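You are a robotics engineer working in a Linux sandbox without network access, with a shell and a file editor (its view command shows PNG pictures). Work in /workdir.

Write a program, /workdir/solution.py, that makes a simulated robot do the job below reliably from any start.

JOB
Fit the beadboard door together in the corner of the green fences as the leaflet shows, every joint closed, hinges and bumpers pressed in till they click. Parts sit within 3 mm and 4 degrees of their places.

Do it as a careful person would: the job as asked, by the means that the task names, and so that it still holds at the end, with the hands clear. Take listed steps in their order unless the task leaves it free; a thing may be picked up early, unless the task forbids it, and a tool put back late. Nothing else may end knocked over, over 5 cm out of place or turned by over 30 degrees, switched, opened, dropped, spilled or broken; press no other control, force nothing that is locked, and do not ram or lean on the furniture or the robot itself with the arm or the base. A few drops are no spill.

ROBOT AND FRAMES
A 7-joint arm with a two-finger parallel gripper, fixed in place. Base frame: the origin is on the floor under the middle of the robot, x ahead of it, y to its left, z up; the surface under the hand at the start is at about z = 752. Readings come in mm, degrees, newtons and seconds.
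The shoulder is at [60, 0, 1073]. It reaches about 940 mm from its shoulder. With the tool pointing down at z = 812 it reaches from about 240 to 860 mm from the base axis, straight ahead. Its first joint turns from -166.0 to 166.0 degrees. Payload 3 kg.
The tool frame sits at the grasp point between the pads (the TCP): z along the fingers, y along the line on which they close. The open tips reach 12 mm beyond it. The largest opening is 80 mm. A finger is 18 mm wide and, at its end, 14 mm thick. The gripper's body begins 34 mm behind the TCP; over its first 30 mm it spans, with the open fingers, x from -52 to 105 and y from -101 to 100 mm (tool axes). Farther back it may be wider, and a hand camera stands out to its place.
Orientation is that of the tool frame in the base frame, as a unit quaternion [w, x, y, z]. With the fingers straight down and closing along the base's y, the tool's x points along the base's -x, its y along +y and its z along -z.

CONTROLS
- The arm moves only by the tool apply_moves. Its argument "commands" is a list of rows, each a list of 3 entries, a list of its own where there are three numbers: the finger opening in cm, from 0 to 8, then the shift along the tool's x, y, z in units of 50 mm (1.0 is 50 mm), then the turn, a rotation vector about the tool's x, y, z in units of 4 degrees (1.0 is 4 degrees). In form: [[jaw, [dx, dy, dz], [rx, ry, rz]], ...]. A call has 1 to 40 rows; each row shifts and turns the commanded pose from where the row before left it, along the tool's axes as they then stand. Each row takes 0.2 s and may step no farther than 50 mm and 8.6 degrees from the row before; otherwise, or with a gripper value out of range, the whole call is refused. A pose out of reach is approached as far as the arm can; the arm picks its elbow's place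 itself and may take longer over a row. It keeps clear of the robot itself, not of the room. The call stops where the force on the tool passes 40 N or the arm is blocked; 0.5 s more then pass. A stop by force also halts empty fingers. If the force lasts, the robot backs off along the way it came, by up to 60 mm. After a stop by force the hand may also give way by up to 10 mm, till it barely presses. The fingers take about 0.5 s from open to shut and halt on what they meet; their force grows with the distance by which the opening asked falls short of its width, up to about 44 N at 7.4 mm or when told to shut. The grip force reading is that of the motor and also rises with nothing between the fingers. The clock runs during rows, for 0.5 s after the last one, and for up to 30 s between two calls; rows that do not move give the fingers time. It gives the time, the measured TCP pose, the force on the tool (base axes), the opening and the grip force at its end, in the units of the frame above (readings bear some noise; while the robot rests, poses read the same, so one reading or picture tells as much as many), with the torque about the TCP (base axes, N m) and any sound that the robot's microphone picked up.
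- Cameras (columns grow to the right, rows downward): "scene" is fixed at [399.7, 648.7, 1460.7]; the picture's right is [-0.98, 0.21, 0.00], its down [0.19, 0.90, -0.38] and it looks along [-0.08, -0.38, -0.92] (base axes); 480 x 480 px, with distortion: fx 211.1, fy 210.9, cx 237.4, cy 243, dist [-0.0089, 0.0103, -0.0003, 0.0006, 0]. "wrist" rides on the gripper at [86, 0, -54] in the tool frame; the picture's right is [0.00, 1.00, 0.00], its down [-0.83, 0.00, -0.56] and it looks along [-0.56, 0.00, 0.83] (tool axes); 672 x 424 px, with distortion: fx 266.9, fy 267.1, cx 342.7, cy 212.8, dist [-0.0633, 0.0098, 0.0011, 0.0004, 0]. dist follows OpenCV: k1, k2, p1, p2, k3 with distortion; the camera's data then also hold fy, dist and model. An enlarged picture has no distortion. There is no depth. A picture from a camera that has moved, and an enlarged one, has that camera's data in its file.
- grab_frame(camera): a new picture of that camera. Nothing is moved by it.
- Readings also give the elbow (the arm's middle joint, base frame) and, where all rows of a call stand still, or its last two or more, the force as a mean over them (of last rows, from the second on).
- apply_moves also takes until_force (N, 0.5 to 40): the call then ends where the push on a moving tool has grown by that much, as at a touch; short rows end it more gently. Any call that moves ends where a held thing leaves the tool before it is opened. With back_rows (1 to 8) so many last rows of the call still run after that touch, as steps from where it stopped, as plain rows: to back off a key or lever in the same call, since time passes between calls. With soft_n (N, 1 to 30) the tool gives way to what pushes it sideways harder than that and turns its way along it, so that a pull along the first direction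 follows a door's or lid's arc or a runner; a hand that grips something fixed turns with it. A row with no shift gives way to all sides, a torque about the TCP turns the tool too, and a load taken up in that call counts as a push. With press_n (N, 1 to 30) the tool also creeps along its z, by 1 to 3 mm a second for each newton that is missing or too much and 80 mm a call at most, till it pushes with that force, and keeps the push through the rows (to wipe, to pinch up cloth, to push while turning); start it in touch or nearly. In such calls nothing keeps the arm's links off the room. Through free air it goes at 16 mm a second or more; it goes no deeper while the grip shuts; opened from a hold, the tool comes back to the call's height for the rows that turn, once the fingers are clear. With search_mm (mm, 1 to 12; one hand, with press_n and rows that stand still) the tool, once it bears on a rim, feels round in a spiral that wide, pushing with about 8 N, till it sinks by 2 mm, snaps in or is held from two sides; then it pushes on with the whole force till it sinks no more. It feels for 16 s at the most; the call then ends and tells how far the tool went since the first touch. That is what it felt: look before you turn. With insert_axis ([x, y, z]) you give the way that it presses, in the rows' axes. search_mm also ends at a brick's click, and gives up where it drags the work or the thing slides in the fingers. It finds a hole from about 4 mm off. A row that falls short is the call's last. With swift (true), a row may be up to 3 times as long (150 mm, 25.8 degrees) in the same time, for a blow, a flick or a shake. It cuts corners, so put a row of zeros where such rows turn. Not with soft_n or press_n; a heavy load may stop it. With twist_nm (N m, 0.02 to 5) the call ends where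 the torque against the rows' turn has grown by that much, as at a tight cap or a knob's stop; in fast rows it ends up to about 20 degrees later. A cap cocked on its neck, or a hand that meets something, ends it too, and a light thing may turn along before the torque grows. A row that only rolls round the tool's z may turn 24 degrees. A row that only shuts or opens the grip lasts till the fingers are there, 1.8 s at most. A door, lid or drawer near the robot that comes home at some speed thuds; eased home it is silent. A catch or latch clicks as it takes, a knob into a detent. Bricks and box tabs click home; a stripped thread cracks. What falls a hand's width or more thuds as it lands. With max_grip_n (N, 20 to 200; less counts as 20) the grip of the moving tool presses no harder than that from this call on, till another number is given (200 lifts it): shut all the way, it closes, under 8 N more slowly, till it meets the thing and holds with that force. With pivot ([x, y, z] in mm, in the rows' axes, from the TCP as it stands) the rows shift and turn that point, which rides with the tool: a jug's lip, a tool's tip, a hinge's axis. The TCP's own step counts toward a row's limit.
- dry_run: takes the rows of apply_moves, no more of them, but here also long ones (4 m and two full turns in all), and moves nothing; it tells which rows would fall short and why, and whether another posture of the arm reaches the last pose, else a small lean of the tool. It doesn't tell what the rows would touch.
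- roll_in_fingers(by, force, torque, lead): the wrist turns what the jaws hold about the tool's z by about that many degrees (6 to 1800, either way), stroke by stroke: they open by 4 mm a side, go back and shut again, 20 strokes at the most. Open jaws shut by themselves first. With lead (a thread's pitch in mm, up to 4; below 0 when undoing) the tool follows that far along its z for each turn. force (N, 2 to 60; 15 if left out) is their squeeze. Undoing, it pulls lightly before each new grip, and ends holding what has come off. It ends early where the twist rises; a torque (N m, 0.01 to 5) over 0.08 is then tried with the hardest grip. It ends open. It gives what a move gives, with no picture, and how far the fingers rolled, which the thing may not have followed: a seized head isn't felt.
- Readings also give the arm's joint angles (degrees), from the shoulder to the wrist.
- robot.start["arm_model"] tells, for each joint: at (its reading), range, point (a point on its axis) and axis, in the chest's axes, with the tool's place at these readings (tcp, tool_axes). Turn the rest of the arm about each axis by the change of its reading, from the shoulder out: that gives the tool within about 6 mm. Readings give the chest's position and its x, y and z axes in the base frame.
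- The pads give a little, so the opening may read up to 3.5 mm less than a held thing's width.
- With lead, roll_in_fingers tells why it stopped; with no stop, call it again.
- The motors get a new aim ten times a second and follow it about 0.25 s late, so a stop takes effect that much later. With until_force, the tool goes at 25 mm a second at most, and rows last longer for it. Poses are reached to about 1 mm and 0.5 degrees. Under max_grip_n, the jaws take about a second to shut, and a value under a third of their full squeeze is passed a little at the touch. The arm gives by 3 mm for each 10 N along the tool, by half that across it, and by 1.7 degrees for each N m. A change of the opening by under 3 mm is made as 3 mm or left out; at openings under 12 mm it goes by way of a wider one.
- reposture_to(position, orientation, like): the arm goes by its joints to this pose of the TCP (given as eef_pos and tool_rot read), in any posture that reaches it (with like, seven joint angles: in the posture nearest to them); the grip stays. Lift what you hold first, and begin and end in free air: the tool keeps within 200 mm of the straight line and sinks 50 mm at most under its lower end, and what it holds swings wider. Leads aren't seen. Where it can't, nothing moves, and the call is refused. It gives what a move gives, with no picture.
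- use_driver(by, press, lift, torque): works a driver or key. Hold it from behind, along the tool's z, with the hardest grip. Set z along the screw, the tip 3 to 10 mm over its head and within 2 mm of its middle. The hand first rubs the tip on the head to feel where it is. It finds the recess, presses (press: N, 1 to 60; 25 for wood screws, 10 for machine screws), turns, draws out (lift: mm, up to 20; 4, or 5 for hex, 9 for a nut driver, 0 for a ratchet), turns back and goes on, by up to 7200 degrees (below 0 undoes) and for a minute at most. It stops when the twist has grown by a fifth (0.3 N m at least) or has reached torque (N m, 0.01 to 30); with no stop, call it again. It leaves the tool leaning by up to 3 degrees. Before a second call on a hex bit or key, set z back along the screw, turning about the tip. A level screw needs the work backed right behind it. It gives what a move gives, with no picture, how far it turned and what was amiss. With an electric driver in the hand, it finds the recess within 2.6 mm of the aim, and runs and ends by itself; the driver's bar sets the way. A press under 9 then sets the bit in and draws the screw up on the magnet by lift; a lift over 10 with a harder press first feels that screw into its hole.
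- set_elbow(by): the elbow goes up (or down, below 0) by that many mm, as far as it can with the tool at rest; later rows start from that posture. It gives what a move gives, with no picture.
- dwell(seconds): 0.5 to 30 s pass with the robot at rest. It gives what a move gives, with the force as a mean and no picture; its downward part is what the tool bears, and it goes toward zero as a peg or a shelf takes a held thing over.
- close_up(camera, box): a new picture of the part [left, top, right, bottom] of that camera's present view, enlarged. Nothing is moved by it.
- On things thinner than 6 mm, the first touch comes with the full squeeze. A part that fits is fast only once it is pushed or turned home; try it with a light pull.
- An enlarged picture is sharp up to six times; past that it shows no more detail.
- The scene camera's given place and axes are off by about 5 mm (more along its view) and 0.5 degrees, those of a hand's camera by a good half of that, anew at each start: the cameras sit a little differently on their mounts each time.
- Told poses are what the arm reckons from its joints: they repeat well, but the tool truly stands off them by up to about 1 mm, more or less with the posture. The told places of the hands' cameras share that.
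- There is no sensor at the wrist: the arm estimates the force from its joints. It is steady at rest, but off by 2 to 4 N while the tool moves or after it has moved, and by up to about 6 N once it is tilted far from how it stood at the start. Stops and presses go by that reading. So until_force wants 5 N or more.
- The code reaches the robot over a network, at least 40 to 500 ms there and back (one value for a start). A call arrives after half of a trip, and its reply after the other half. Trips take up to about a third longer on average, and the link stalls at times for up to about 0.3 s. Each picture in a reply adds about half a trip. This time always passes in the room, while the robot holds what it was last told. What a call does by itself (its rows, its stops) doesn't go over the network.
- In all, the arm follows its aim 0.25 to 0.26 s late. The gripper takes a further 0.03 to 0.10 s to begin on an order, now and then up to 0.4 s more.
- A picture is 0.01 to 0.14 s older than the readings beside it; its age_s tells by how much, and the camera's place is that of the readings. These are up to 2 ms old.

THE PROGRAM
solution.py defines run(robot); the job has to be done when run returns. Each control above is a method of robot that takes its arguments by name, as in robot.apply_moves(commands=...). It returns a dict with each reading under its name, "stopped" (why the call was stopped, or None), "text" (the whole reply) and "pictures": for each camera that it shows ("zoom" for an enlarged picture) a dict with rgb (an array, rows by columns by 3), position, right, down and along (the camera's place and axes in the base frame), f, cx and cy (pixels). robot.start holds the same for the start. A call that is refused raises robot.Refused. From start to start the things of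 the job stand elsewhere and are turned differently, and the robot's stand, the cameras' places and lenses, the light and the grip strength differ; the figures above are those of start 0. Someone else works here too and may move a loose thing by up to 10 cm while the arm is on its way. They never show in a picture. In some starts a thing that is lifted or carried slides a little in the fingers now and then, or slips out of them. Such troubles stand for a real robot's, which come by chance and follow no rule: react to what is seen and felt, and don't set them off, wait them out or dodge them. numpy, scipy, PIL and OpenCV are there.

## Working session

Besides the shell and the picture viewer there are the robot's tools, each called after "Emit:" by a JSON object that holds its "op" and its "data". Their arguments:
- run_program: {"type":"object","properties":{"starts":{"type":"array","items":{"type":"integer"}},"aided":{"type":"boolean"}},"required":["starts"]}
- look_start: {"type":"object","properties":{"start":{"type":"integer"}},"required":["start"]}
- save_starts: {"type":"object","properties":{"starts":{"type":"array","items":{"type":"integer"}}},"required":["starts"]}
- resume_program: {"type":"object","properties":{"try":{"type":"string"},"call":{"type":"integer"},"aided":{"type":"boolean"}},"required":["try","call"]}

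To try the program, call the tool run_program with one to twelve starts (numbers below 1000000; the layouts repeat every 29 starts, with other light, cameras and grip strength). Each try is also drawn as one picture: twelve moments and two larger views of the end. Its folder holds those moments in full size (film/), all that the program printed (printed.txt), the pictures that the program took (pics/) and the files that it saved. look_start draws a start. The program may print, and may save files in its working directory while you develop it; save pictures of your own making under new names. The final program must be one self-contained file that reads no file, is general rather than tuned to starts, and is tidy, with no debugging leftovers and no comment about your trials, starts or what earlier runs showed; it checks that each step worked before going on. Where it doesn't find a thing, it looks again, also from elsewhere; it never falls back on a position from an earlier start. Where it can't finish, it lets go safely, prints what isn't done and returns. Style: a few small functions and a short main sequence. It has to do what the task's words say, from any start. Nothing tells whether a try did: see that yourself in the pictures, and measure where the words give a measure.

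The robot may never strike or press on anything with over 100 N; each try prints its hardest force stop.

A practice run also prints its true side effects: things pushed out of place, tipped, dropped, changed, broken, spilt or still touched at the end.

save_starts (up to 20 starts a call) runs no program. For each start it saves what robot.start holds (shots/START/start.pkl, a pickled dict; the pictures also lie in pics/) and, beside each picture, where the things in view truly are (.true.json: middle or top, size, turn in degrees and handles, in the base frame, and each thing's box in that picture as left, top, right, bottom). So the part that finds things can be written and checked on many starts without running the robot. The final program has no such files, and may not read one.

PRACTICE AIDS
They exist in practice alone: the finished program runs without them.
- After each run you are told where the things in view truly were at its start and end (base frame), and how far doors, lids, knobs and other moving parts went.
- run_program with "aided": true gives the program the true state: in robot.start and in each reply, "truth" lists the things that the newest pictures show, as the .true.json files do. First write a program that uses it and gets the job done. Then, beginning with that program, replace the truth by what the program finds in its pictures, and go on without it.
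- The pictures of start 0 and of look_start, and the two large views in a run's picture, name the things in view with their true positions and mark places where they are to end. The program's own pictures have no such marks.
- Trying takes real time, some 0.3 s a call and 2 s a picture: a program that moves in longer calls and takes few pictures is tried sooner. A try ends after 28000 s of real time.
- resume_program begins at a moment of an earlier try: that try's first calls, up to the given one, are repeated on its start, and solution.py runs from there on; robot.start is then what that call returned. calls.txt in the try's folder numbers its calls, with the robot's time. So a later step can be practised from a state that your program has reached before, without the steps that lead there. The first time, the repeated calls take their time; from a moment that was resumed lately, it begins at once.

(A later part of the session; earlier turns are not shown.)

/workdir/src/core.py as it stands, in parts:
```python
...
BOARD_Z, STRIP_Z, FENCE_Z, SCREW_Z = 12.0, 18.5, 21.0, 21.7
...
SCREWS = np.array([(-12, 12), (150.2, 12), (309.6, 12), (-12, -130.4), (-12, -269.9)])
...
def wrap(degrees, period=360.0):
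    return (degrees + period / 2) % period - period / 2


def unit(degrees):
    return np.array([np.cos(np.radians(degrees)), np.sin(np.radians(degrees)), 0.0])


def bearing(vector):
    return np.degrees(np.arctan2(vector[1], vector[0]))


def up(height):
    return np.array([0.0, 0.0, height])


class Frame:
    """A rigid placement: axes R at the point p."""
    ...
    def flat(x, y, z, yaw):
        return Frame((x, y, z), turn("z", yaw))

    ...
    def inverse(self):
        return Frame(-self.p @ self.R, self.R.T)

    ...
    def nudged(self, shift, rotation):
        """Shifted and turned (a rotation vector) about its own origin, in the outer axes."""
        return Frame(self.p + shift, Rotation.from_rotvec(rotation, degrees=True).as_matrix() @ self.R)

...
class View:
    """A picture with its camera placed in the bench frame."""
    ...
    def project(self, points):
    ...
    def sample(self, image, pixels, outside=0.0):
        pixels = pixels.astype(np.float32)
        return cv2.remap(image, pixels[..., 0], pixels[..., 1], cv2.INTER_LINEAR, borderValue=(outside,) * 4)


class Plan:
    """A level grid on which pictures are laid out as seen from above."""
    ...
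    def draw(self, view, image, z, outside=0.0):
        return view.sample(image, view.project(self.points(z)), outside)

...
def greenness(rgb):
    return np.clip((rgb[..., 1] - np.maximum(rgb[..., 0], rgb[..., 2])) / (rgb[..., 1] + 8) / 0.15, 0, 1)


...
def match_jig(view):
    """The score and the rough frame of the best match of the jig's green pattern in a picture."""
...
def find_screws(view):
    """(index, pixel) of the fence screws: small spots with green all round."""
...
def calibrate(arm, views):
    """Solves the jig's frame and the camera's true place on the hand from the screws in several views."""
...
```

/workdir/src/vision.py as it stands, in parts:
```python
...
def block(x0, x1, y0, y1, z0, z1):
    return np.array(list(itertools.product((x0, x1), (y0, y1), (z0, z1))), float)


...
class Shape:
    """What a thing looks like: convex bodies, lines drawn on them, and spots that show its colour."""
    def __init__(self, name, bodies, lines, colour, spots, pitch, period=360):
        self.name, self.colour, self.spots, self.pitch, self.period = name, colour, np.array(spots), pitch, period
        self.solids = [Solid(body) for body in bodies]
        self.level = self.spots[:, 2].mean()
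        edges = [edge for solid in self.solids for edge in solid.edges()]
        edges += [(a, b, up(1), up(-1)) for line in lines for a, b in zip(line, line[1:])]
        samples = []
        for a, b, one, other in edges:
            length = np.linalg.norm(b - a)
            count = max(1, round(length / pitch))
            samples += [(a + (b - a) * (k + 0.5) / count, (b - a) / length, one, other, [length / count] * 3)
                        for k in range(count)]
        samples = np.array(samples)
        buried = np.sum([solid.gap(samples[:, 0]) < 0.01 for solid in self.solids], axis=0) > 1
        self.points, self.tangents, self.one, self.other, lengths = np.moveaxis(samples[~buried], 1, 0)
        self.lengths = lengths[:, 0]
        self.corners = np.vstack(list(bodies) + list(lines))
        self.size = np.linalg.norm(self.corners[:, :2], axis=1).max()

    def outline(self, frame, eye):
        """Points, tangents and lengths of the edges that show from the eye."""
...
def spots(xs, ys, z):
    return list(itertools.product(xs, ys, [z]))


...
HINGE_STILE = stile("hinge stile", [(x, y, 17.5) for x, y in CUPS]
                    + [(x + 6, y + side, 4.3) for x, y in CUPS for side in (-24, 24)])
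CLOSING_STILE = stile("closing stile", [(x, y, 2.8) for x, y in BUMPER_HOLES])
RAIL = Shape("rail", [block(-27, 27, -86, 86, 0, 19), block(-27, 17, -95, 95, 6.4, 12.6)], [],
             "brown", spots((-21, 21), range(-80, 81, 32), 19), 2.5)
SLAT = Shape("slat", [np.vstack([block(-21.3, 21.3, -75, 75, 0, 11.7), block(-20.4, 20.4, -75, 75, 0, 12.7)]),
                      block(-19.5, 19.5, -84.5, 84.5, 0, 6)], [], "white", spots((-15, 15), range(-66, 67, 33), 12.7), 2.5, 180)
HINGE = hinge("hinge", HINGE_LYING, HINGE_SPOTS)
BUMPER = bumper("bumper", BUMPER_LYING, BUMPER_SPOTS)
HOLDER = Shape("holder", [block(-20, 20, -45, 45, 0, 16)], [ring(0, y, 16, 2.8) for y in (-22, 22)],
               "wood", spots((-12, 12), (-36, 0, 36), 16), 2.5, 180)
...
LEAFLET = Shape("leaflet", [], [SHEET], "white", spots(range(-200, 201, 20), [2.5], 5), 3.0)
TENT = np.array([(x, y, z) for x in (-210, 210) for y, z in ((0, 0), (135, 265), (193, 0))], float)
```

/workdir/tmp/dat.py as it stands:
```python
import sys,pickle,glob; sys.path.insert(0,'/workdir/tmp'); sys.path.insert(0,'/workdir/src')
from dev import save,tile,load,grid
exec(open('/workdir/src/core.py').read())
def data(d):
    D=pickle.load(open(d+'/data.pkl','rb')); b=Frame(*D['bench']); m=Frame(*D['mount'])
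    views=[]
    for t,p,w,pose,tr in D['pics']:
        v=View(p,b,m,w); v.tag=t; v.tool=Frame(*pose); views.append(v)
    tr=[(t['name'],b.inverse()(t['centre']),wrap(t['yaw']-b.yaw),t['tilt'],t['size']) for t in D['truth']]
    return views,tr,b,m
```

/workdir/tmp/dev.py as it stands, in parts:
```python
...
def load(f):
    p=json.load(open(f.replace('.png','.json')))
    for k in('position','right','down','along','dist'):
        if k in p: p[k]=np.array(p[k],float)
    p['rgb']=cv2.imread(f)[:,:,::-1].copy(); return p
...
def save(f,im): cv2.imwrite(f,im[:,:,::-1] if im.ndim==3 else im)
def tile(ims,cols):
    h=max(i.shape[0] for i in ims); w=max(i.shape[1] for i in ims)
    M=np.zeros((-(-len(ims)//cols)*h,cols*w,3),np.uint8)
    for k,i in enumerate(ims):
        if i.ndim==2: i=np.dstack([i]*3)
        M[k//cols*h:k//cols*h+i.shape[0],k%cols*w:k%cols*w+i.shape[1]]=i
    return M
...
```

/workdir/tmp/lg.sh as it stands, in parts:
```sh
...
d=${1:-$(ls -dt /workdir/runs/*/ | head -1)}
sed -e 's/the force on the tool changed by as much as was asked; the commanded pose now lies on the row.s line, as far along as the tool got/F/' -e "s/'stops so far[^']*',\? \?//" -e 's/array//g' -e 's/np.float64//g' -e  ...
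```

View /workdir/tmp/m1.png

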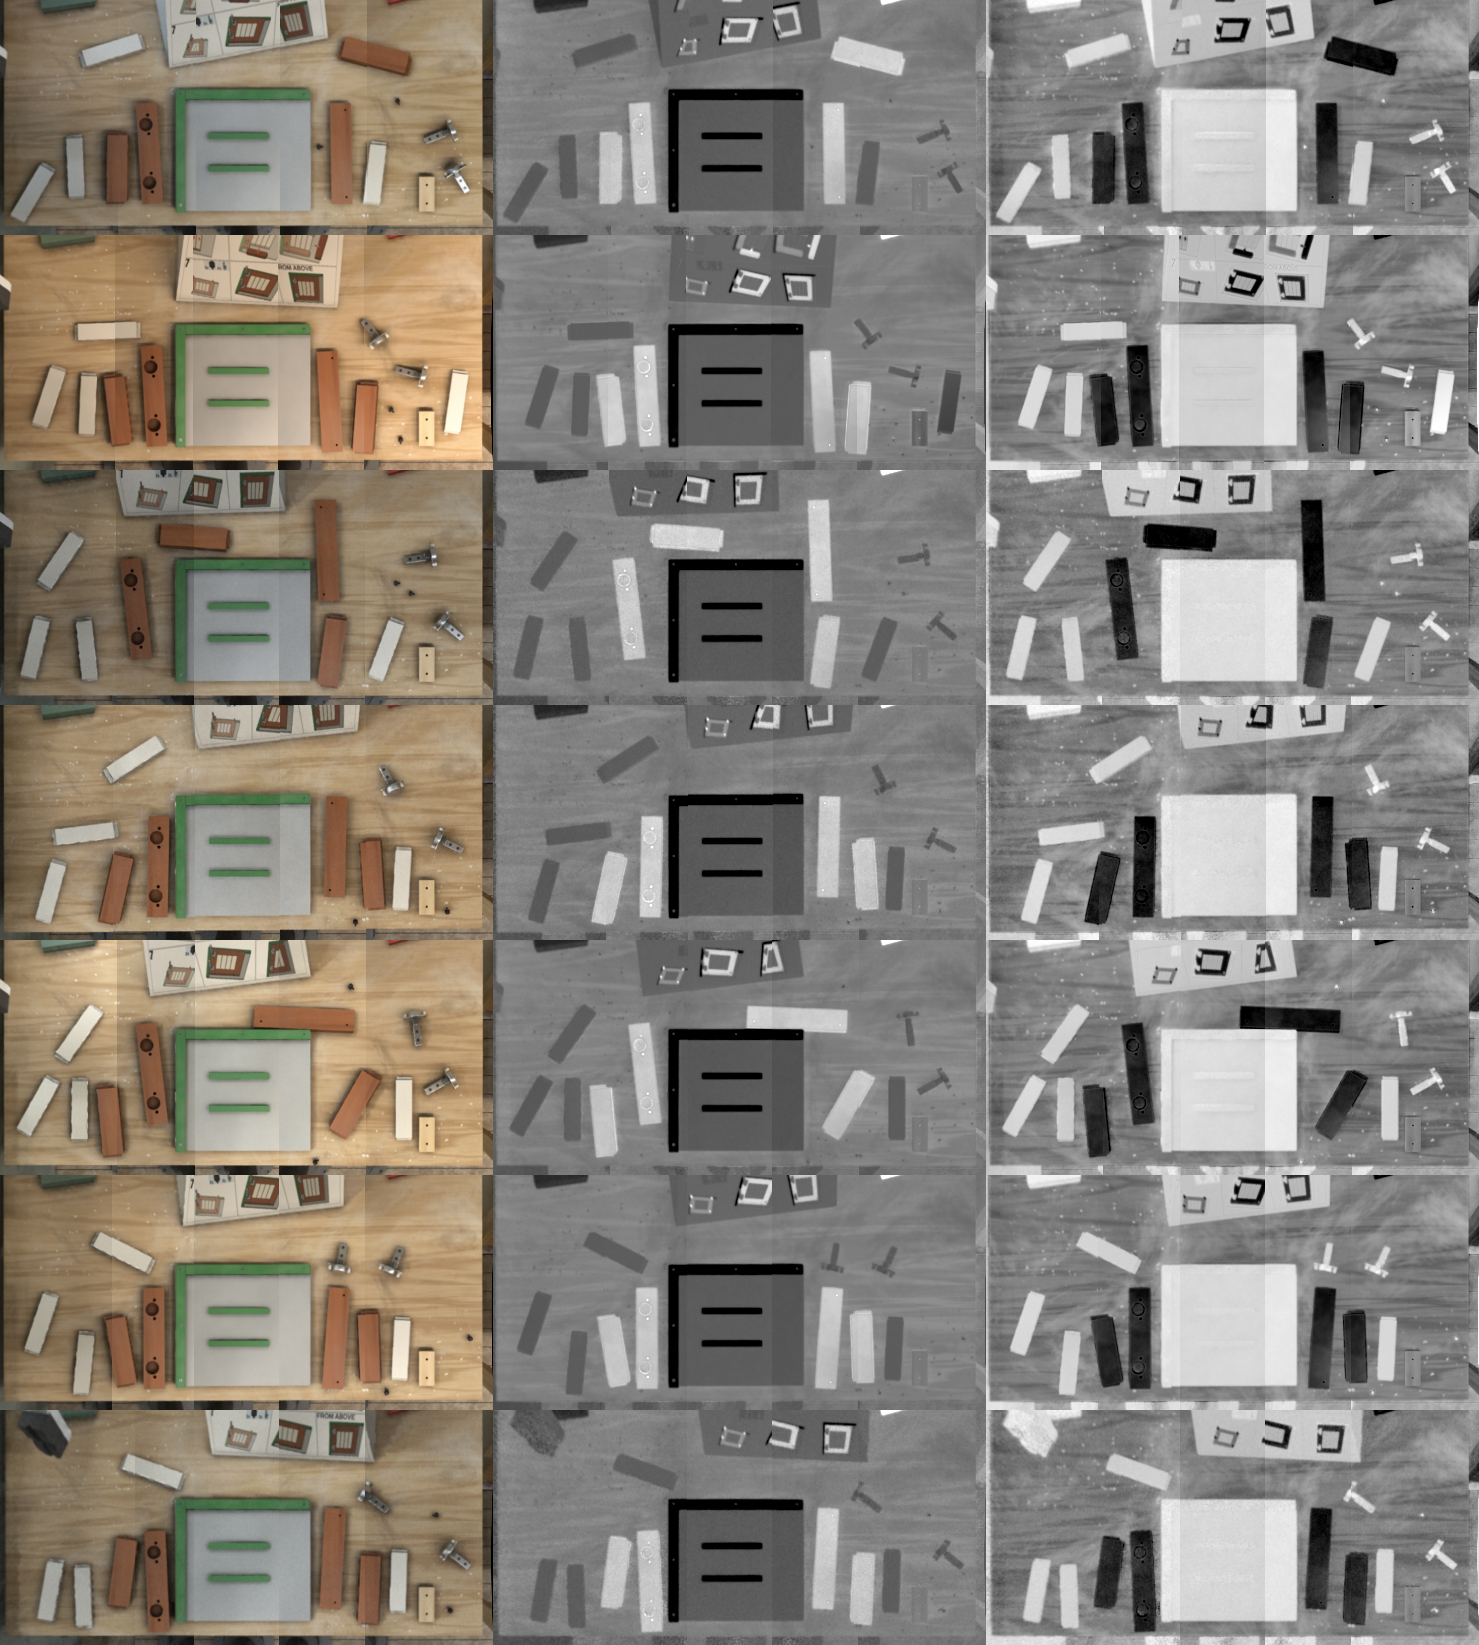

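```bash
cd /workdir && rm tmp/m1.png && sed -i 's/buried = np.sum(\[solid.gap(samples\[:, 0\]) < 0.01 for solid in self.solids\], axis=0) > 1/buried = sum((solid.gap(samples[:, 0]) < 0.01 for solid in self.solids), np.zeros(len(samples))) > 1/' src/vision.py && cat >> tmp/dat.py <<'E'
exec(open('/workdir/src/vision.py').read())
def tf(t):
    n,p,yaw=t[:3]
    if 'press' in n: return HINGE,Frame.flat(*(p-4*unit(yaw))[:2],0,yaw)
    if n=='door bumper': return BUMPER,Frame.flat(*(p-4.75*unit(yaw))[:2],0,yaw+180)
    if n=='bumper holder': return HOLDER,Frame.flat(*p[:2],0,yaw+90)
    if n=='door leaflet': return LEAFLET,Frame.flat(*(p-96.5*unit(yaw+90))[:2],0,yaw)
    return {'hinge stile':HINGE_STILE,'closing stile':CLOSING_STILE,'door rail':RAIL,'beadboard slat':SLAT}[n],Frame.flat(*p[:2],0,yaw)
def overlay(v,items,crop=None,k=1):
    im=cv2.resize(v.rgb.astype(np.uint8),None,fx=k,fy=k,interpolation=cv2.INTER_CUBIC)
    for sh,f in items:
        P,_,_=sh.outline(f,v.camera.p)
        for u in (v.project(P)+.5)*k-.5:
            if 0<=u[0]<im.shape[1]-1 and 0<=u[1]<im.shape[0]-1: im[int(u[1]+.5),int(u[0]+.5)]=(0,255,255)
    if crop is not None:
        c=(v.project(crop[0])*k).astype(int); h=crop[1]
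        im=np.pad(im,((h,h),(h,h),(0,0)))[max(c[1],0):max(c[1],0)+2*h,max(c[0],0):max(c[0],0)+2*h]
    return im
E
python3 - <<'E'
exec(open('/workdir/tmp/dat.py').read())
ims=[]
V,T,b,m=data('/workdir/runs/017_start8')
for v in V:
    if v.tag in ('survey','hinge stile','closing stile','leaflet'): continue
    t=min([t for t in T if t[0]==v.tag],key=lambda t:np.linalg.norm(v.project(t[1])-(336,211)))
    ims.append(overlay(v,[tf(t) for t in T],(t[1],190),2 if 'bump' in v.tag else 1.3))
v=V[0]; ims.append(overlay(v,[tf(t) for t in T],([t for t in T if 'leaf' in t[0]][0][1],190),1.4))
save('/workdir/tmp/m1.png',tile(ims[:8],4))
E
```

```text
(no output)
```

View /workdir/tmp/m1.png

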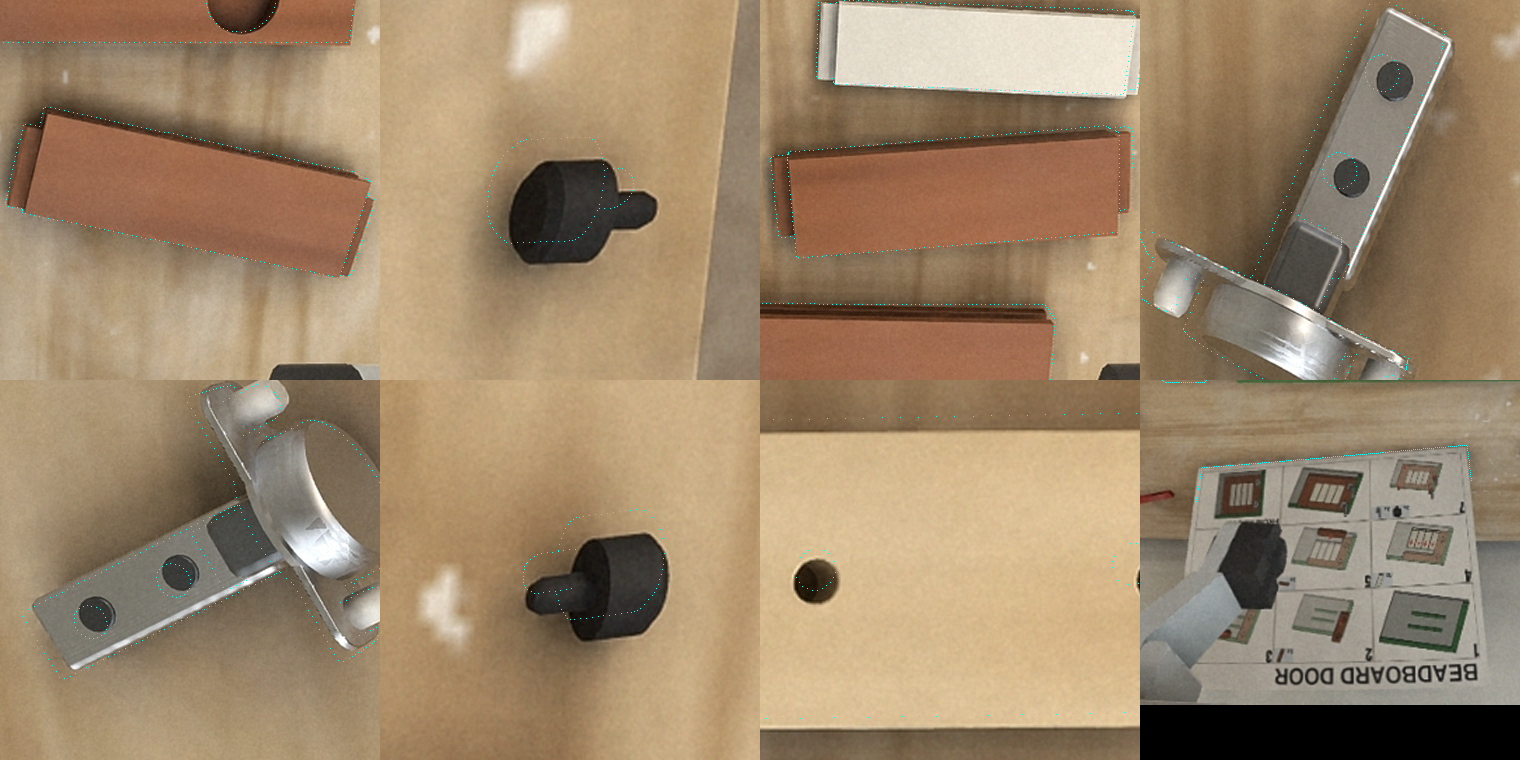

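```bash
cd /workdir && cat >> src/vision.py <<'E'


# ---------------------------------------------------------------- finding things in a picture

class Thing:
    """A shape at a place, with how well a picture bore that out."""

    def __init__(self, shape, frame, score=0.0):
        self.shape, self.frame, self.score = shape, frame, score

    def gap(self, points):
        local = self.frame.inverse()(points)
        return np.min([solid.gap(local) for solid in self.shape.solids], axis=0)

    def hides(self, points, eye):
        back = self.frame.inverse()
        return np.any([solid.hides(back(points), back(eye)) for solid in self.shape.solids], axis=0)

    def overlaps(self, other):
        return any((a.gap(b.frame(b.shape.spots) - up(2)) < 1).mean() > 0.25 for a, b in ((self, other), (other, self)))


def ramp(value, low, high):
    return np.clip((value - low) / (high - low), 0, 1)


class Sight:
    """The edges and colours of a view, apart from what the hand and other things hide."""

    def __init__(self, view, white, blockers):
        self.view, self.eye, self.blockers = view, view.camera.p, blockers
        red, green, blue = np.log(cv2.GaussianBlur(view.rgb, (0, 0), 0.8) / white + 0.06).transpose(2, 0, 1)
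        self.tones = np.dstack([green, 2 * (red - green), 1.5 * (red - blue)])
        self.slopes = [cv2.Sobel(self.tones, -1, *axis) / 8 for axis in ((1, 0), (0, 1))]
        brown, pale = ramp(red - green, 0.2, 0.32), ramp(red - blue, 0.3, 0.18) * (1 - greenness(view.rgb / white * 200))
        light = np.log(cv2.medianBlur(view.rgb[..., 1].astype(np.uint8), 101) / white[1] + 0.06)
        self.colours = {"brown": brown, "white": pale * ramp(green - light, -0.7, -0.4), "grey": pale,
                        "black": ramp(green - light, -0.35, -0.7) * (1 - brown), "wood": (1 - brown) * (1 - pale)}

    def shows(self, points):
        pixels, flat = self.view.project(points), points.reshape(-1, 3)
        shown = ((pixels > 3) & (pixels < np.array(self.view.rgb.shape[1::-1]) - 4)).all(-1).ravel()
        for thing in self.blockers:
            shown[shown] = ~thing.hides(flat[shown], self.eye)
        return shown.reshape(points.shape[:-1])

    def edge_strength(self, pixels, normals):
        """How steeply the tones change across an edge with these normals, less how they change along it."""
        gx, gy = (self.view.sample(slope, pixels) for slope in self.slopes)
        nx, ny = normals[..., :1], normals[..., 1:]
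        return np.maximum(np.linalg.norm(gx * nx + gy * ny, axis=-1) - np.linalg.norm(gy * nx - gx * ny, axis=-1), 0)

    def trace(self, shape, frame):
        """The outline's points that show, their pixels and normals, their lengths, and the share that shows."""
        points, tangents, lengths = shape.outline(frame, self.eye)
        shown = self.shows(points)
        pixels = self.view.project(points)
        along = self.view.project(points + 0.2 * tangents) - pixels
        scale = np.linalg.norm(along, axis=1) + 1e-9
        weights = lengths * scale
        normals = along[:, ::-1] * (1, -1) / scale[:, None]
        return points[shown], pixels[shown], normals[shown], weights[shown], lengths[shown].sum() / lengths.sum()

    def score(self, shape, frame):
        """From 0 to 1: how much of the outline and of the colour is there."""
        points, pixels, normals, weights, share = self.trace(shape, frame)
        inner = frame(shape.spots)
        inner = inner[self.shows(inner)]
        if len(points) < 12 or not len(inner):
            return 0.0
        slack = max(0.6, 0.3 * self.magnification(frame.p))
        strength = self.edge_strength(pixels[:, None] + normals[:, None] * slack * np.c_[-1:2], normals[:, None]).max(1)
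        colour = self.view.sample(self.colours[shape.colour], self.view.project(inner)[None]).mean()
        return np.average(ramp(strength, *EDGE_RANGE), weights=weights) * ramp(colour, 0, 0.7) * ramp(share, -0.2, 0.6)

    def magnification(self, point):
        return self.view.focal[0] / np.linalg.norm(point - self.eye)

    def fit(self, shape, frame, doubt, moves=SLIDES):
        """Moves the shape, from up to `doubt` mm off, till its outline lies on the picture's edges."""
        for share in (1, 0.6, 0.35, 0.2, 0.1, 0.1):
            points, pixels, normals, weights, _ = self.trace(shape, frame)
            if len(points) < 12:
                break
            span = max(1.5, doubt * share * self.magnification(frame.p))
            offsets = np.linspace(-span, span, 25)
            strength = self.edge_strength(pixels[:, None] + normals[:, None] * offsets[:, None], normals[:, None])
            merit = np.sqrt(strength) * (1 - 0.4 * (offsets / span) ** 2)
            near = np.abs(offsets - offsets[merit.argmax(1), None]) <= max(1.0, span / 12)
            pull = (strength * near) ** 2 + 1e-12
            found = (pull * offsets).sum(1) / pull.sum(1)
            weights = weights / weights.mean() * ramp((strength * near).max(1), *EDGE_RANGE)
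            rates = np.array([((self.view.project(frame.nudged(*move)(frame.inverse()(points))) - pixels) * normals).sum(1)
                              for move in moves]).T
            amounts = np.zeros(len(moves))
            for scale in np.geomspace(span, max(0.5, span / 4), 6):
                trust = weights / (1 + ((found - rates @ amounts) / scale) ** 2) ** 2
                amounts = np.linalg.solve((rates.T * trust) @ rates + 0.02 * np.eye(len(moves)), (rates.T * trust) @ found)
            frame = frame.nudged(*np.tensordot(amounts, moves, 1))
        return Thing(shape, frame, self.score(shape, frame))

    def search(self, shape, middle, radius, yaws=None):
        """The things of this shape that lie within the radius of the middle and at its height, best first."""
        pitch, level = shape.pitch, middle[2] + shape.level
        cells, margin = int(radius / pitch), int((1.3 * shape.size + 10) / pitch)
        half = (cells + margin) * pitch
        plan = Plan((middle[0] - half, middle[0] + half + 0.1, middle[1] - half, middle[1] + half + 0.1), pitch)
        shown = self.shows(plan.points(level))
        blur = max(0.01, 0.4 * pitch * self.magnification(middle))
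        tones = plan.draw(self.view, cv2.GaussianBlur(self.tones, (0, 0), blur), level)
        gx, gy = (cv2.Sobel(tones, -1, *axis) / 8 for axis in ((1, 0), (0, 1)))
        across = [np.linalg.norm(gx * float(c) + gy * float(s), axis=-1) for c, s, _ in map(unit, np.arange(12) * 15)]
        edges = [np.where(shown, cv2.dilate(ramp(across[k] - across[k - 6], *EDGE_RANGE), np.ones((2, 2))), 0.3)
                 for k in range(12)]
        colour = np.where(shown, plan.draw(self.view, self.colours[shape.colour], level), 0.3)

        def cast(points):
            """Where the points seem to lie on the plan, in cells from its middle."""
            seen = self.eye + (points - self.eye) * ((self.eye[2] - level) / (self.eye[2] - points[:, 2]))[:, None]
            return (seen - middle)[:, :2] / pitch

        def gather(images, places):
            starts = (np.round(places).astype(int) + margin).clip(0, 2 * margin)
            return sum(image[y:y + 2 * cells + 1, x:x + 2 * cells + 1] for image, (x, y) in zip(images, starts)) / len(starts)

        yaws = np.arange(0, shape.period, min(15, 110 * pitch / shape.size)) if yaws is None else yaws
        scores = []
        for yaw in yaws:
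            frame = Frame.flat(*middle, yaw)
            points, tangents, lengths = shape.outline(frame, self.eye)
            picks = np.searchsorted(np.cumsum(lengths), (np.arange(70) + 0.5) / 70 * lengths.sum())
            places = cast(points[picks])
            sides = np.round(bearing((cast(points[picks] + tangents[picks]) - places).T) / 15).astype(int) + 6
            scores.append(gather([edges[side % 12] for side in sides], places + 0.5)
                          * ramp(gather(itertools.repeat(colour), cast(frame(shape.spots))), 0, 0.7))
        best, turns = np.max(scores, 0), np.argmax(scores, 0)
        peaks = np.argwhere((best == ndimage.maximum_filter(best, 7)) & (best > 0.3))
        found = []
        for row, column in sorted(peaks, key=lambda cell: -best[tuple(cell)])[:5]:
            place = middle + np.array([column - cells, row - cells, 0]) * pitch
            found += [self.fit(shape, Frame.flat(*place, yaws[turns[row, column]] + flip), 2.5 * pitch)
                      for flip in range(0, shape.period, 180)]
        return distinct(found)


def distinct(things):
    """The best-seen things that do not overlap."""
    kept = []
    for thing in sorted(things, key=lambda thing: -thing.score):
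        if thing.score > 0.3 and not any(thing.overlaps(other) for other in kept):
            kept.append(thing)
    return kept
E
python3 - <<'E'
s=open('/workdir/src/vision.py').read()
s=s.replace("class Thing:",'''EDGE_RANGE = (0.01, 0.06)
SLIDES = np.array([[(0.3, 0, 0), (0, 0, 0)], [(0, 0.3, 0), (0, 0, 0)], [(0, 0, 0), (0, 0, 0.3)]])


class Thing:''',1)
open('/workdir/src/vision.py','w').write(s)
E
cat >> tmp/dat.py <<'E'
def white_of(V):
    v=[v for v in V if v.tag=='survey'][2]
    P=np.array(spots(range(20,300,20),(-50,-135,-230),12),float)
    return np.median(v.sample(v.rgb,v.project(P)[None])[0],0)
def fingers(v):
    w=v.opening/2
    B=[np.vstack([block(-11,11,s*(w-1),s*(w+16),-7,13.5),block(-13,13,s*(w+8),s*(w+36),-36,-34)]) for s in(1,-1)]
    return Thing(Shape('hand',B,[],'',[(0,0,0)],50),v.tool)
E
cat > tmp/t1.py <<'E'
exec(open('/workdir/tmp/dat.py').read())
import time
for s in (1,3,6,8,21,24,27):
    V,T,b,m=data(f'/workdir/runs/017_start{s}'); W=white_of(V); out=[]
    for v in V:
        if v.tag in('survey','leaflet'): continue
        t=min([t for t in T if t[0]==v.tag],key=lambda t:np.linalg.norm(v.project(t[1])-(336,211)))
        sh,f=tf(t); S=Sight(v,W,[fingers(v)])
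        a=S.fit(sh,f,4); fl=S.fit(sh,f@Frame.flat(0,0,0,180),4)
        out.append('%s %.2f/%.2f(%.1f,%.1f,%.1f)'%(sh.name[:2]+sh.name[-1],a.score,fl.score,*(a.frame.p-f.p)[:2],wrap(a.frame.yaw-f.yaw)))
    print(s,W.round(),' '.join(out))
E
python3 tmp/t1.py
```

```text
1 [150. 153. 154.] hie 1.00/0.74(1.0,0.0,-0.5) ral 0.98/0.89(0.4,-0.3,-0.5) cle 0.99/0.94(1.0,-0.6,-0.1) bur 0.24/0.17(-2.0,0.8,2.6) ral 0.94/0.90(-0.1,-0.9,0.3) hie 0.76/0.31(0.8,-0.3,-0.3) hie 0.64/0.21(-0.3,0.9,0.1) bur 0.83/0.65(1.5,-2.6,0.7) hor 0.88/0.88(0.2,-0.5,0.1)
3 [178. 165. 148.] hie 1.00/0.75(-0.4,-0.4,0.2) ral 0.98/0.89(-1.3,-0.0,-0.4) cle 1.00/0.94(-0.7,-0.7,-0.1) ral 0.93/0.88(-1.1,0.7,-0.1) hie 0.78/0.17(0.1,-1.4,-0.5) hie 0.88/0.22(-0.6,-0.6,-0.1) bur 0.77/0.58(0.2,-1.1,0.4) bur 0.78/0.54(-1.8,-1.9,-0.1) hor 0.40/0.40(-1.9,-0.4,-0.1)
6 [145. 147. 150.] hie 1.00/0.77(0.6,-0.7,-0.3) ral 0.99/0.89(-0.8,-0.7,-0.3) cle 1.00/0.95(0.5,-0.0,0.0) ral 0.96/0.88(0.9,0.7,0.2) hie 0.81/0.22(0.3,-0.1,-0.0) hie 0.71/0.20(0.5,-0.9,-0.3) bur 0.84/0.52(2.2,-1.2,0.1) bur 0.83/0.51(1.6,-0.8,-0.3) hor 0.82/0.82(0.2,0.2,0.1)
8 [160. 161. 159.] hie 1.00/0.78(0.1,-1.2,-0.7) ral 0.96/0.89(-0.3,0.3,-0.2) cle 1.00/0.95(-0.2,-1.6,-1.0) bur 0.77/0.59(-2.8,-3.3,0.1) ral 0.97/0.89(-0.9,0.5,-0.8) hie 0.77/0.26(-1.3,-2.5,-0.3) hie 0.73/0.17(1.5,-1.3,-0.1) bur 0.84/0.64(-3.0,-0.8,-0.5) hor 0.83/0.83(-1.9,-1.8,-0.5)
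21 [186. 184. 175.] hie 1.00/0.76(0.2,1.4,-0.3) ral 0.97/0.88(1.3,2.1,0.5) cle 0.88/0.83(0.1,1.0,-0.3) ral 0.97/0.90(1.3,0.7,0.5) bur 0.79/0.60(1.5,0.2,-0.3) bur 0.80/0.62(1.9,2.4,-0.2) hie 0.81/0.29(0.5,1.2,-0.3) hie 0.57/0.27(1.2,-1.5,-0.1) hor 0.86/0.86(1.1,1.1,0.1)
24 [174. 171. 162.] hie 1.00/0.76(-1.4,-1.2,0.1) ral 0.98/0.90(-1.3,-1.3,-0.3) cle 1.00/0.95(-0.8,-1.0,-0.2) hie 0.76/0.16(-0.8,-2.2,-0.4) ral 0.96/0.89(-1.4,0.1,-0.1) hie 0.70/0.16(-1.0,-1.3,-0.3) bur 0.82/0.64(-2.4,0.8,0.3) bur 0.82/0.57(-2.6,0.0,-0.7) hor 0.88/0.88(-1.6,0.0,-0.1)
27 [153. 157. 159.] hie 1.00/0.78(-0.1,0.9,0.6) ral 0.96/0.90(0.1,0.0,-0.2) cle 1.00/0.95(-0.9,-0.1,-0.0) ral 0.96/0.88(-0.4,-0.4,0.5) hie 0.78/0.27(-1.5,0.4,-0.1) hie 0.60/0.23(0.3,-1.6,0.9) bur 0.82/0.55(-2.5,-0.8,0.2) bur 0.83/0.65(-0.8,1.2,0.6) hor 0.84/0.84(-0.5,-0.4,0.2)
```

```bash
cd /workdir && cat > tmp/t2.py <<'E'
exec(open('/workdir/tmp/dat.py').read())
class A: pass
for s in (1,3,6,8,21,24,27):
    d=f'/workdir/runs/017_start{s}'
    fs=sorted(glob.glob(d+'/pics/*wrist.png'))
    st=pickle.load(open(f'/workdir/shots/{s}/start.pkl','rb'))
    arm=A(); sc,arm.bench=max((match_jig(View(p)) for p in st['pictures'].values()),key=lambda m:m[0])
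    fs=[f for f in fs if '000_' not in f][:6]
    V=[View(load(f),arm.bench) for f in fs]
    n=[len(find_screws(v)) for v in V]
    fit=calibrate(arm,V)
    J=fit.jac; C=np.linalg.inv(J.T@J)*.15**2
    print(s,n,fit.x[4:].round(2),round(arm.bench.yaw,2),arm.bench.p.round(1),'rms',np.sqrt(np.mean(fit.fun**2)).round(2),np.abs(fit.fun).max().round(2),'sd',np.sqrt(np.diag(C)).round(2))
E
python3 tmp/t2.py
```

```text
1 [4, 4, 5, 5, 5, 5] [-1.54 -3.74 -0.05  0.04  0.09 -0.03] -45.08 [364.8 576.  740.1] rms 0.14 0.33 sd [0.15 0.18 0.17 0.07 0.22 0.22 0.16 0.03 0.04 0.07]
3 [4, 4, 4, 3, 3, 4] [-0.41  1.25  3.34 -0.08 -0.08  0.04] -45.13 [434.5 576.5 740.2] rms 0.13 0.38 sd [0.18 0.2  0.2  0.08 0.27 0.25 0.22 0.04 0.04 0.08]
6 [4, 5, 5, 4, 4, 5] [-0.26  0.06 -2.5  -0.1  -0.14 -0.08] -44.94 [364.3 576.3 740.2] rms 0.15 0.43 sd [0.16 0.19 0.19 0.07 0.24 0.22 0.18 0.03 0.04 0.07]
8 [4, 5, 4, 4, 5, 4] [ 0.76 -2.95 -4.25 -0.02 -0.31  0.19] -45.65 [471.4 541.  741. ] rms 0.3 0.84 sd [0.2  0.22 0.21 0.08 0.29 0.28 0.21 0.04 0.04 0.08]
21 [3, 2, 5, 4, 2, 5] [ 1.04 -1.64  0.31  0.07  0.12  0.34] -44.93 [365.4 576.9 740.1] rms 0.17 0.58 sd [0.18 0.21 0.21 0.07 0.28 0.23 0.21 0.04 0.04 0.07]
24 [4, 3, 2, 5, 4, 4] [-0.67 -0.98  0.74 -0.06 -0.17  0.14] -45.19 [505.1 506.  739.9] rms 0.23 0.65 sd [0.2  0.22 0.23 0.08 0.27 0.27 0.25 0.04 0.04 0.08]
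27 [3, 2, 2, 3, 5, 5] [ 3.44  0.02 -3.23 -0.26 -0.07 -0.04] -44.88 [434.3 647.3 739.9] rms 0.16 0.44 sd [0.2  0.25 0.2  0.09 0.29 0.29 0.21 0.05 0.04 0.09]
```

```bash
cd /workdir && cat > tmp/t3.py <<'E'
exec(open('/workdir/tmp/dat.py').read())
class A: pass
ims=[]
for s in (8,24):
    d=f'/workdir/runs/017_start{s}'
    fs=sorted(glob.glob(d+'/pics/*wrist.png'))
    st=pickle.load(open(f'/workdir/shots/{s}/start.pkl','rb'))
    arm=A(); sc,arm.bench=max((match_jig(View(p)) for p in st['pictures'].values()),key=lambda m:m[0])
    fs=[f for f in fs if '000_' not in f][:6]
    V=[View(load(f),arm.bench) for f in fs]
    S=[find_screws(v) for v in V]
    fit=calibrate(arm,V)
    for v,seen,f in zip(V,S,fs):
        print(s,load(f)['age_s'],v.camera.p.round(),[(int(i),(v.project([*SCREWS[i],SCREW_Z])-p).round(1).tolist()) for i,p in seen])
    print(open(d+'/calls.txt').read()[:500].replace('\n','; '))
E
python3 tmp/t3.py
```

```text
8 0.033 [ 119. -135.  335.] [(4, [0.3, 0.1]), (3, [-0.2, 0.3]), (1, [-0.4, 0.2]), (0, [-0.3, 0.3])]
8 0.018 [ 143. -151.  416.] [(4, [0.2, 0.1]), (3, [0.1, -0.0]), (2, [-0.0, -0.3]), (1, [-0.1, -0.1]), (0, [-0.2, -0.1])]
8 0.04 [ 134. -260.  287.] [(3, [0.1, 0.0]), (2, [-0.3, 0.8]), (1, [0.3, 0.1]), (0, [-0.1, -0.2])]
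8 0.024 [ 149. -135.  346.] [(4, [0.4, 0.2]), (3, [0.3, 0.0]), (2, [0.4, 0.1]), (1, [0.1, 0.4])]
8 0.042 [152. -61. 338.] [(4, [0.1, -0.2]), (3, [0.2, -0.4]), (2, [0.4, 0.0]), (0, [0.3, -0.4]), (1, [-0.0, -0.2])]
8 0.03 [ 140. -203.  307.] [(3, [-0.8, 0.1]), (2, [-0.1, -0.4]), (1, [-0.7, -0.3]), (0, [-0.8, 0.1])]
1 1.7 s apply_moves; 2 3.9 s apply_moves; 3 4.1 s grab_frame; 4 7.4 s apply_moves; 5 7.5 s grab_frame; 6 9.4 s apply_moves; 7 9.6 s grab_frame; 8 13.3 s apply_moves; 9 13.4 s grab_frame; 10 17.0 s apply_moves; 11 17.1 s grab_frame; 12 19.0 s apply_moves; 13 19.2 s grab_frame; 14 27.2 s apply_moves; 15 27.3 s grab_frame; 16 31.1 s apply_moves; 17 31.2 s grab_frame; 18 33.5 s apply_moves; 19 33.6 s grab_frame; 20 33.9 s close_up; 21 34.1 s close_up; 22 36.4 s apply_moves; 23 36.5 s grab_frame; 24 38.9 s apply_moves; 25 3
24 0.049 [ 128. -139.  331.] [(4, [0.1, -0.0]), (3, [-0.2, -0.1]), (0, [-0.2, 0.1]), (1, [0.1, 0.0])]
24 0.05 [ 150. -153.  412.] [(4, [-0.2, 0.7]), (3, [-0.1, 0.6]), (0, [-0.0, 0.3])]
24 0.03 [ 128. -258.  285.] [(3, [0.0, -0.2]), (0, [0.0, -0.1])]
24 0.037 [ 152. -137.  342.] [(4, [-0.1, 0.1]), (3, [0.2, -0.0]), (0, [0.4, 0.0]), (2, [0.1, -0.2]), (1, [0.3, 0.2])]
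24 0.041 [164. -70. 335.] [(4, [-0.1, -0.3]), (3, [0.1, -0.1]), (0, [0.0, -0.0]), (1, [-0.1, 0.4])]
24 0.028 [ 137. -208.  303.] [(3, [-0.1, 0.1]), (0, [-0.2, -0.1]), (1, [-0.2, -0.3]), (2, [0.5, -0.6])]
1 1.6 s apply_moves; 2 4.0 s apply_moves; 3 4.1 s grab_frame; 4 7.4 s apply_moves; 5 7.5 s grab_frame; 6 9.4 s apply_moves; 7 9.5 s grab_frame; 8 13.1 s apply_moves; 9 13.2 s grab_frame; 10 16.7 s apply_moves; 11 16.8 s grab_frame; 12 18.8 s apply_moves; 13 18.9 s grab_frame; 14 27.2 s apply_moves; 15 27.3 s grab_frame; 16 31.0 s apply_moves; 17 31.1 s grab_frame; 18 33.3 s apply_moves; 19 33.4 s grab_frame; 20 33.6 s close_up; 21 33.7 s close_up; 22 36.0 s apply_moves; 23 36.1 s grab_frame; 24 38.3 s apply_moves; 25 3
```

```bash
cd /workdir && python3 - <<'E'
s=open('src/vision.py').read()
s=s.replace("""        colour = np.where(shown, plan.draw(self.view, self.colours[shape.colour], level), 0.3)

""","""
""")
s=s.replace("""        shown = self.shows(plan.points(level))
        blur""","""        colour = plan.draw(self.view, self.colours[shape.colour], level)
        if cv2.blur(colour, (9, 9))[margin:-margin, margin:-margin].max() < 0.45:
            return []
        shown = self.shows(plan.points(level))
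        colour = np.where(shown, colour, 0.3)
        blur""")
s=s.replace("yaws = np.arange(0, shape.period, min(15, 110 * pitch / shape.size)) if yaws is None else yaws","yaws = np.arange(0, 360 if shape.size < 60 else 180, min(15, 140 * pitch / shape.size)) if yaws is None else yaws")
s=s.replace("for flip in range(0, shape.period, 180)]","for flip in ([0, 180] if shape.colour == \"brown\" else [0])]")
open('src/vision.py','w').write(s)
E
cat > tmp/t4.py <<'E'
exec(open('/workdir/tmp/dat.py').read())
import time
for s in map(int,sys.argv[1:]):
    V,T,b,m=data(f'/workdir/runs/017_start{s}'); W=white_of(V); t0=time.time()
    S=Sight(V[0],W,[fingers(V[0])])
    L=distinct([t for x in (-50,150,350) for t in S.search(LEAFLET,np.array([x,150.,0]),110,np.arange(-24,25,2))])
    tr=[tf(t) for t in T]; lf=[f for sh,f in tr if sh is LEAFLET][0]
    print(s,'leaflet',[(round(l.score,2),(l.frame.p-lf.p).round().tolist(),round(l.frame.yaw-lf.yaw,1)) for l in L],round(time.time()-t0))
    tent=Thing(Shape('t',[TENT],[],'',[(0,0,0)],50),L[0].frame)
    SS=[Sight(v,W,[fingers(v),tent]) for v in V if v.tag=='survey']
    found=[]
    for x in range(-400,800,160):
        for y in range(-260,240,150):
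            c=np.array([x,y,0.]); P=c+np.array(spots(range(-120,121,40),range(-120,121,40),10))
            for S in sorted(SS,key=lambda S:-S.shows(P).mean()*S.magnification(c))[:1]:
                for sh in (HINGE_STILE,CLOSING_STILE,RAIL,SLAT,HINGE,BUMPER,HOLDER): found+=S.search(sh,c,85)
    found=distinct(found); o=[]
    for sh,f in tr:
        if sh is LEAFLET: continue
        c=[t for t in found if t.shape is sh and np.linalg.norm(t.frame.p-f.p)<8]
        if c: found.remove(c[0]); o.append('%s %.2f(%.1f,%.0f)'%(sh.name[:2]+sh.name[-1],c[0].score,np.linalg.norm(c[0].frame.p-f.p),wrap(c[0].frame.yaw-f.yaw,sh.period)))
        else: o.append('MISS %s %s'%(sh.name,f.p.round()))
    print('  ',' '.join(o)); print('   false',[(t.shape.name,round(t.score,2),t.frame.p[:2].round().tolist()) for t in found],round(time.time()-t0))
E
(python3 tmp/t4.py 1 3 6 8 > tmp/o1.txt 2>&1 &) ; python3 tmp/t4.py 21 24 27 > tmp/o2.txt 2>&1; sleep 45; cat tmp/o1.txt tmp/o2.txt | sed 's/np.float64//g'
```

```text
Traceback (most recent call last):
  File "/workdir/tmp/t4.py", line 6, in <module>
    L=distinct([t for x in (-50,150,350) for t in S.search(LEAFLET,np.array([x,150.,0]),110,np.arange(-24,25,2))])
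                                                  ~~~~~~~~^^^^^^^^^^^^^^^^^^^^^^^^^^^^^^^^^^^^^^^^^^^^^^^^^^^^^^
  File "<string>", line 269, in search
  File "<string>", line 276, in distinct
  File "<string>", line 276, in <genexpr>
  File "<string>", line 143, in overlaps
  File "<string>", line 143, in <genexpr>
  File "<string>", line 136, in gap
ValueError: zero-size array to reduction operation minimum which has no identity
Traceback (most recent call last):
  File "/workdir/tmp/t4.py", line 6, in <module>
    L=distinct([t for x in (-50,150,350) for t in S.search(LEAFLET,np.array([x,150.,0]),110,np.arange(-24,25,2))])
                                                  ~~~~~~~~^^^^^^^^^^^^^^^^^^^^^^^^^^^^^^^^^^^^^^^^^^^^^^^^^^^^^^
  File "<string>", line 269, in search
  File "<string>", line 276, in distinct
  File "<string>", line 276, in <genexpr>
  File "<string>", line 143, in overlaps
  File "<string>", line 143, in <genexpr>
  File "<string>", line 136, in gap
ValueError: zero-size array to reduction operation minimum which has no identity
```

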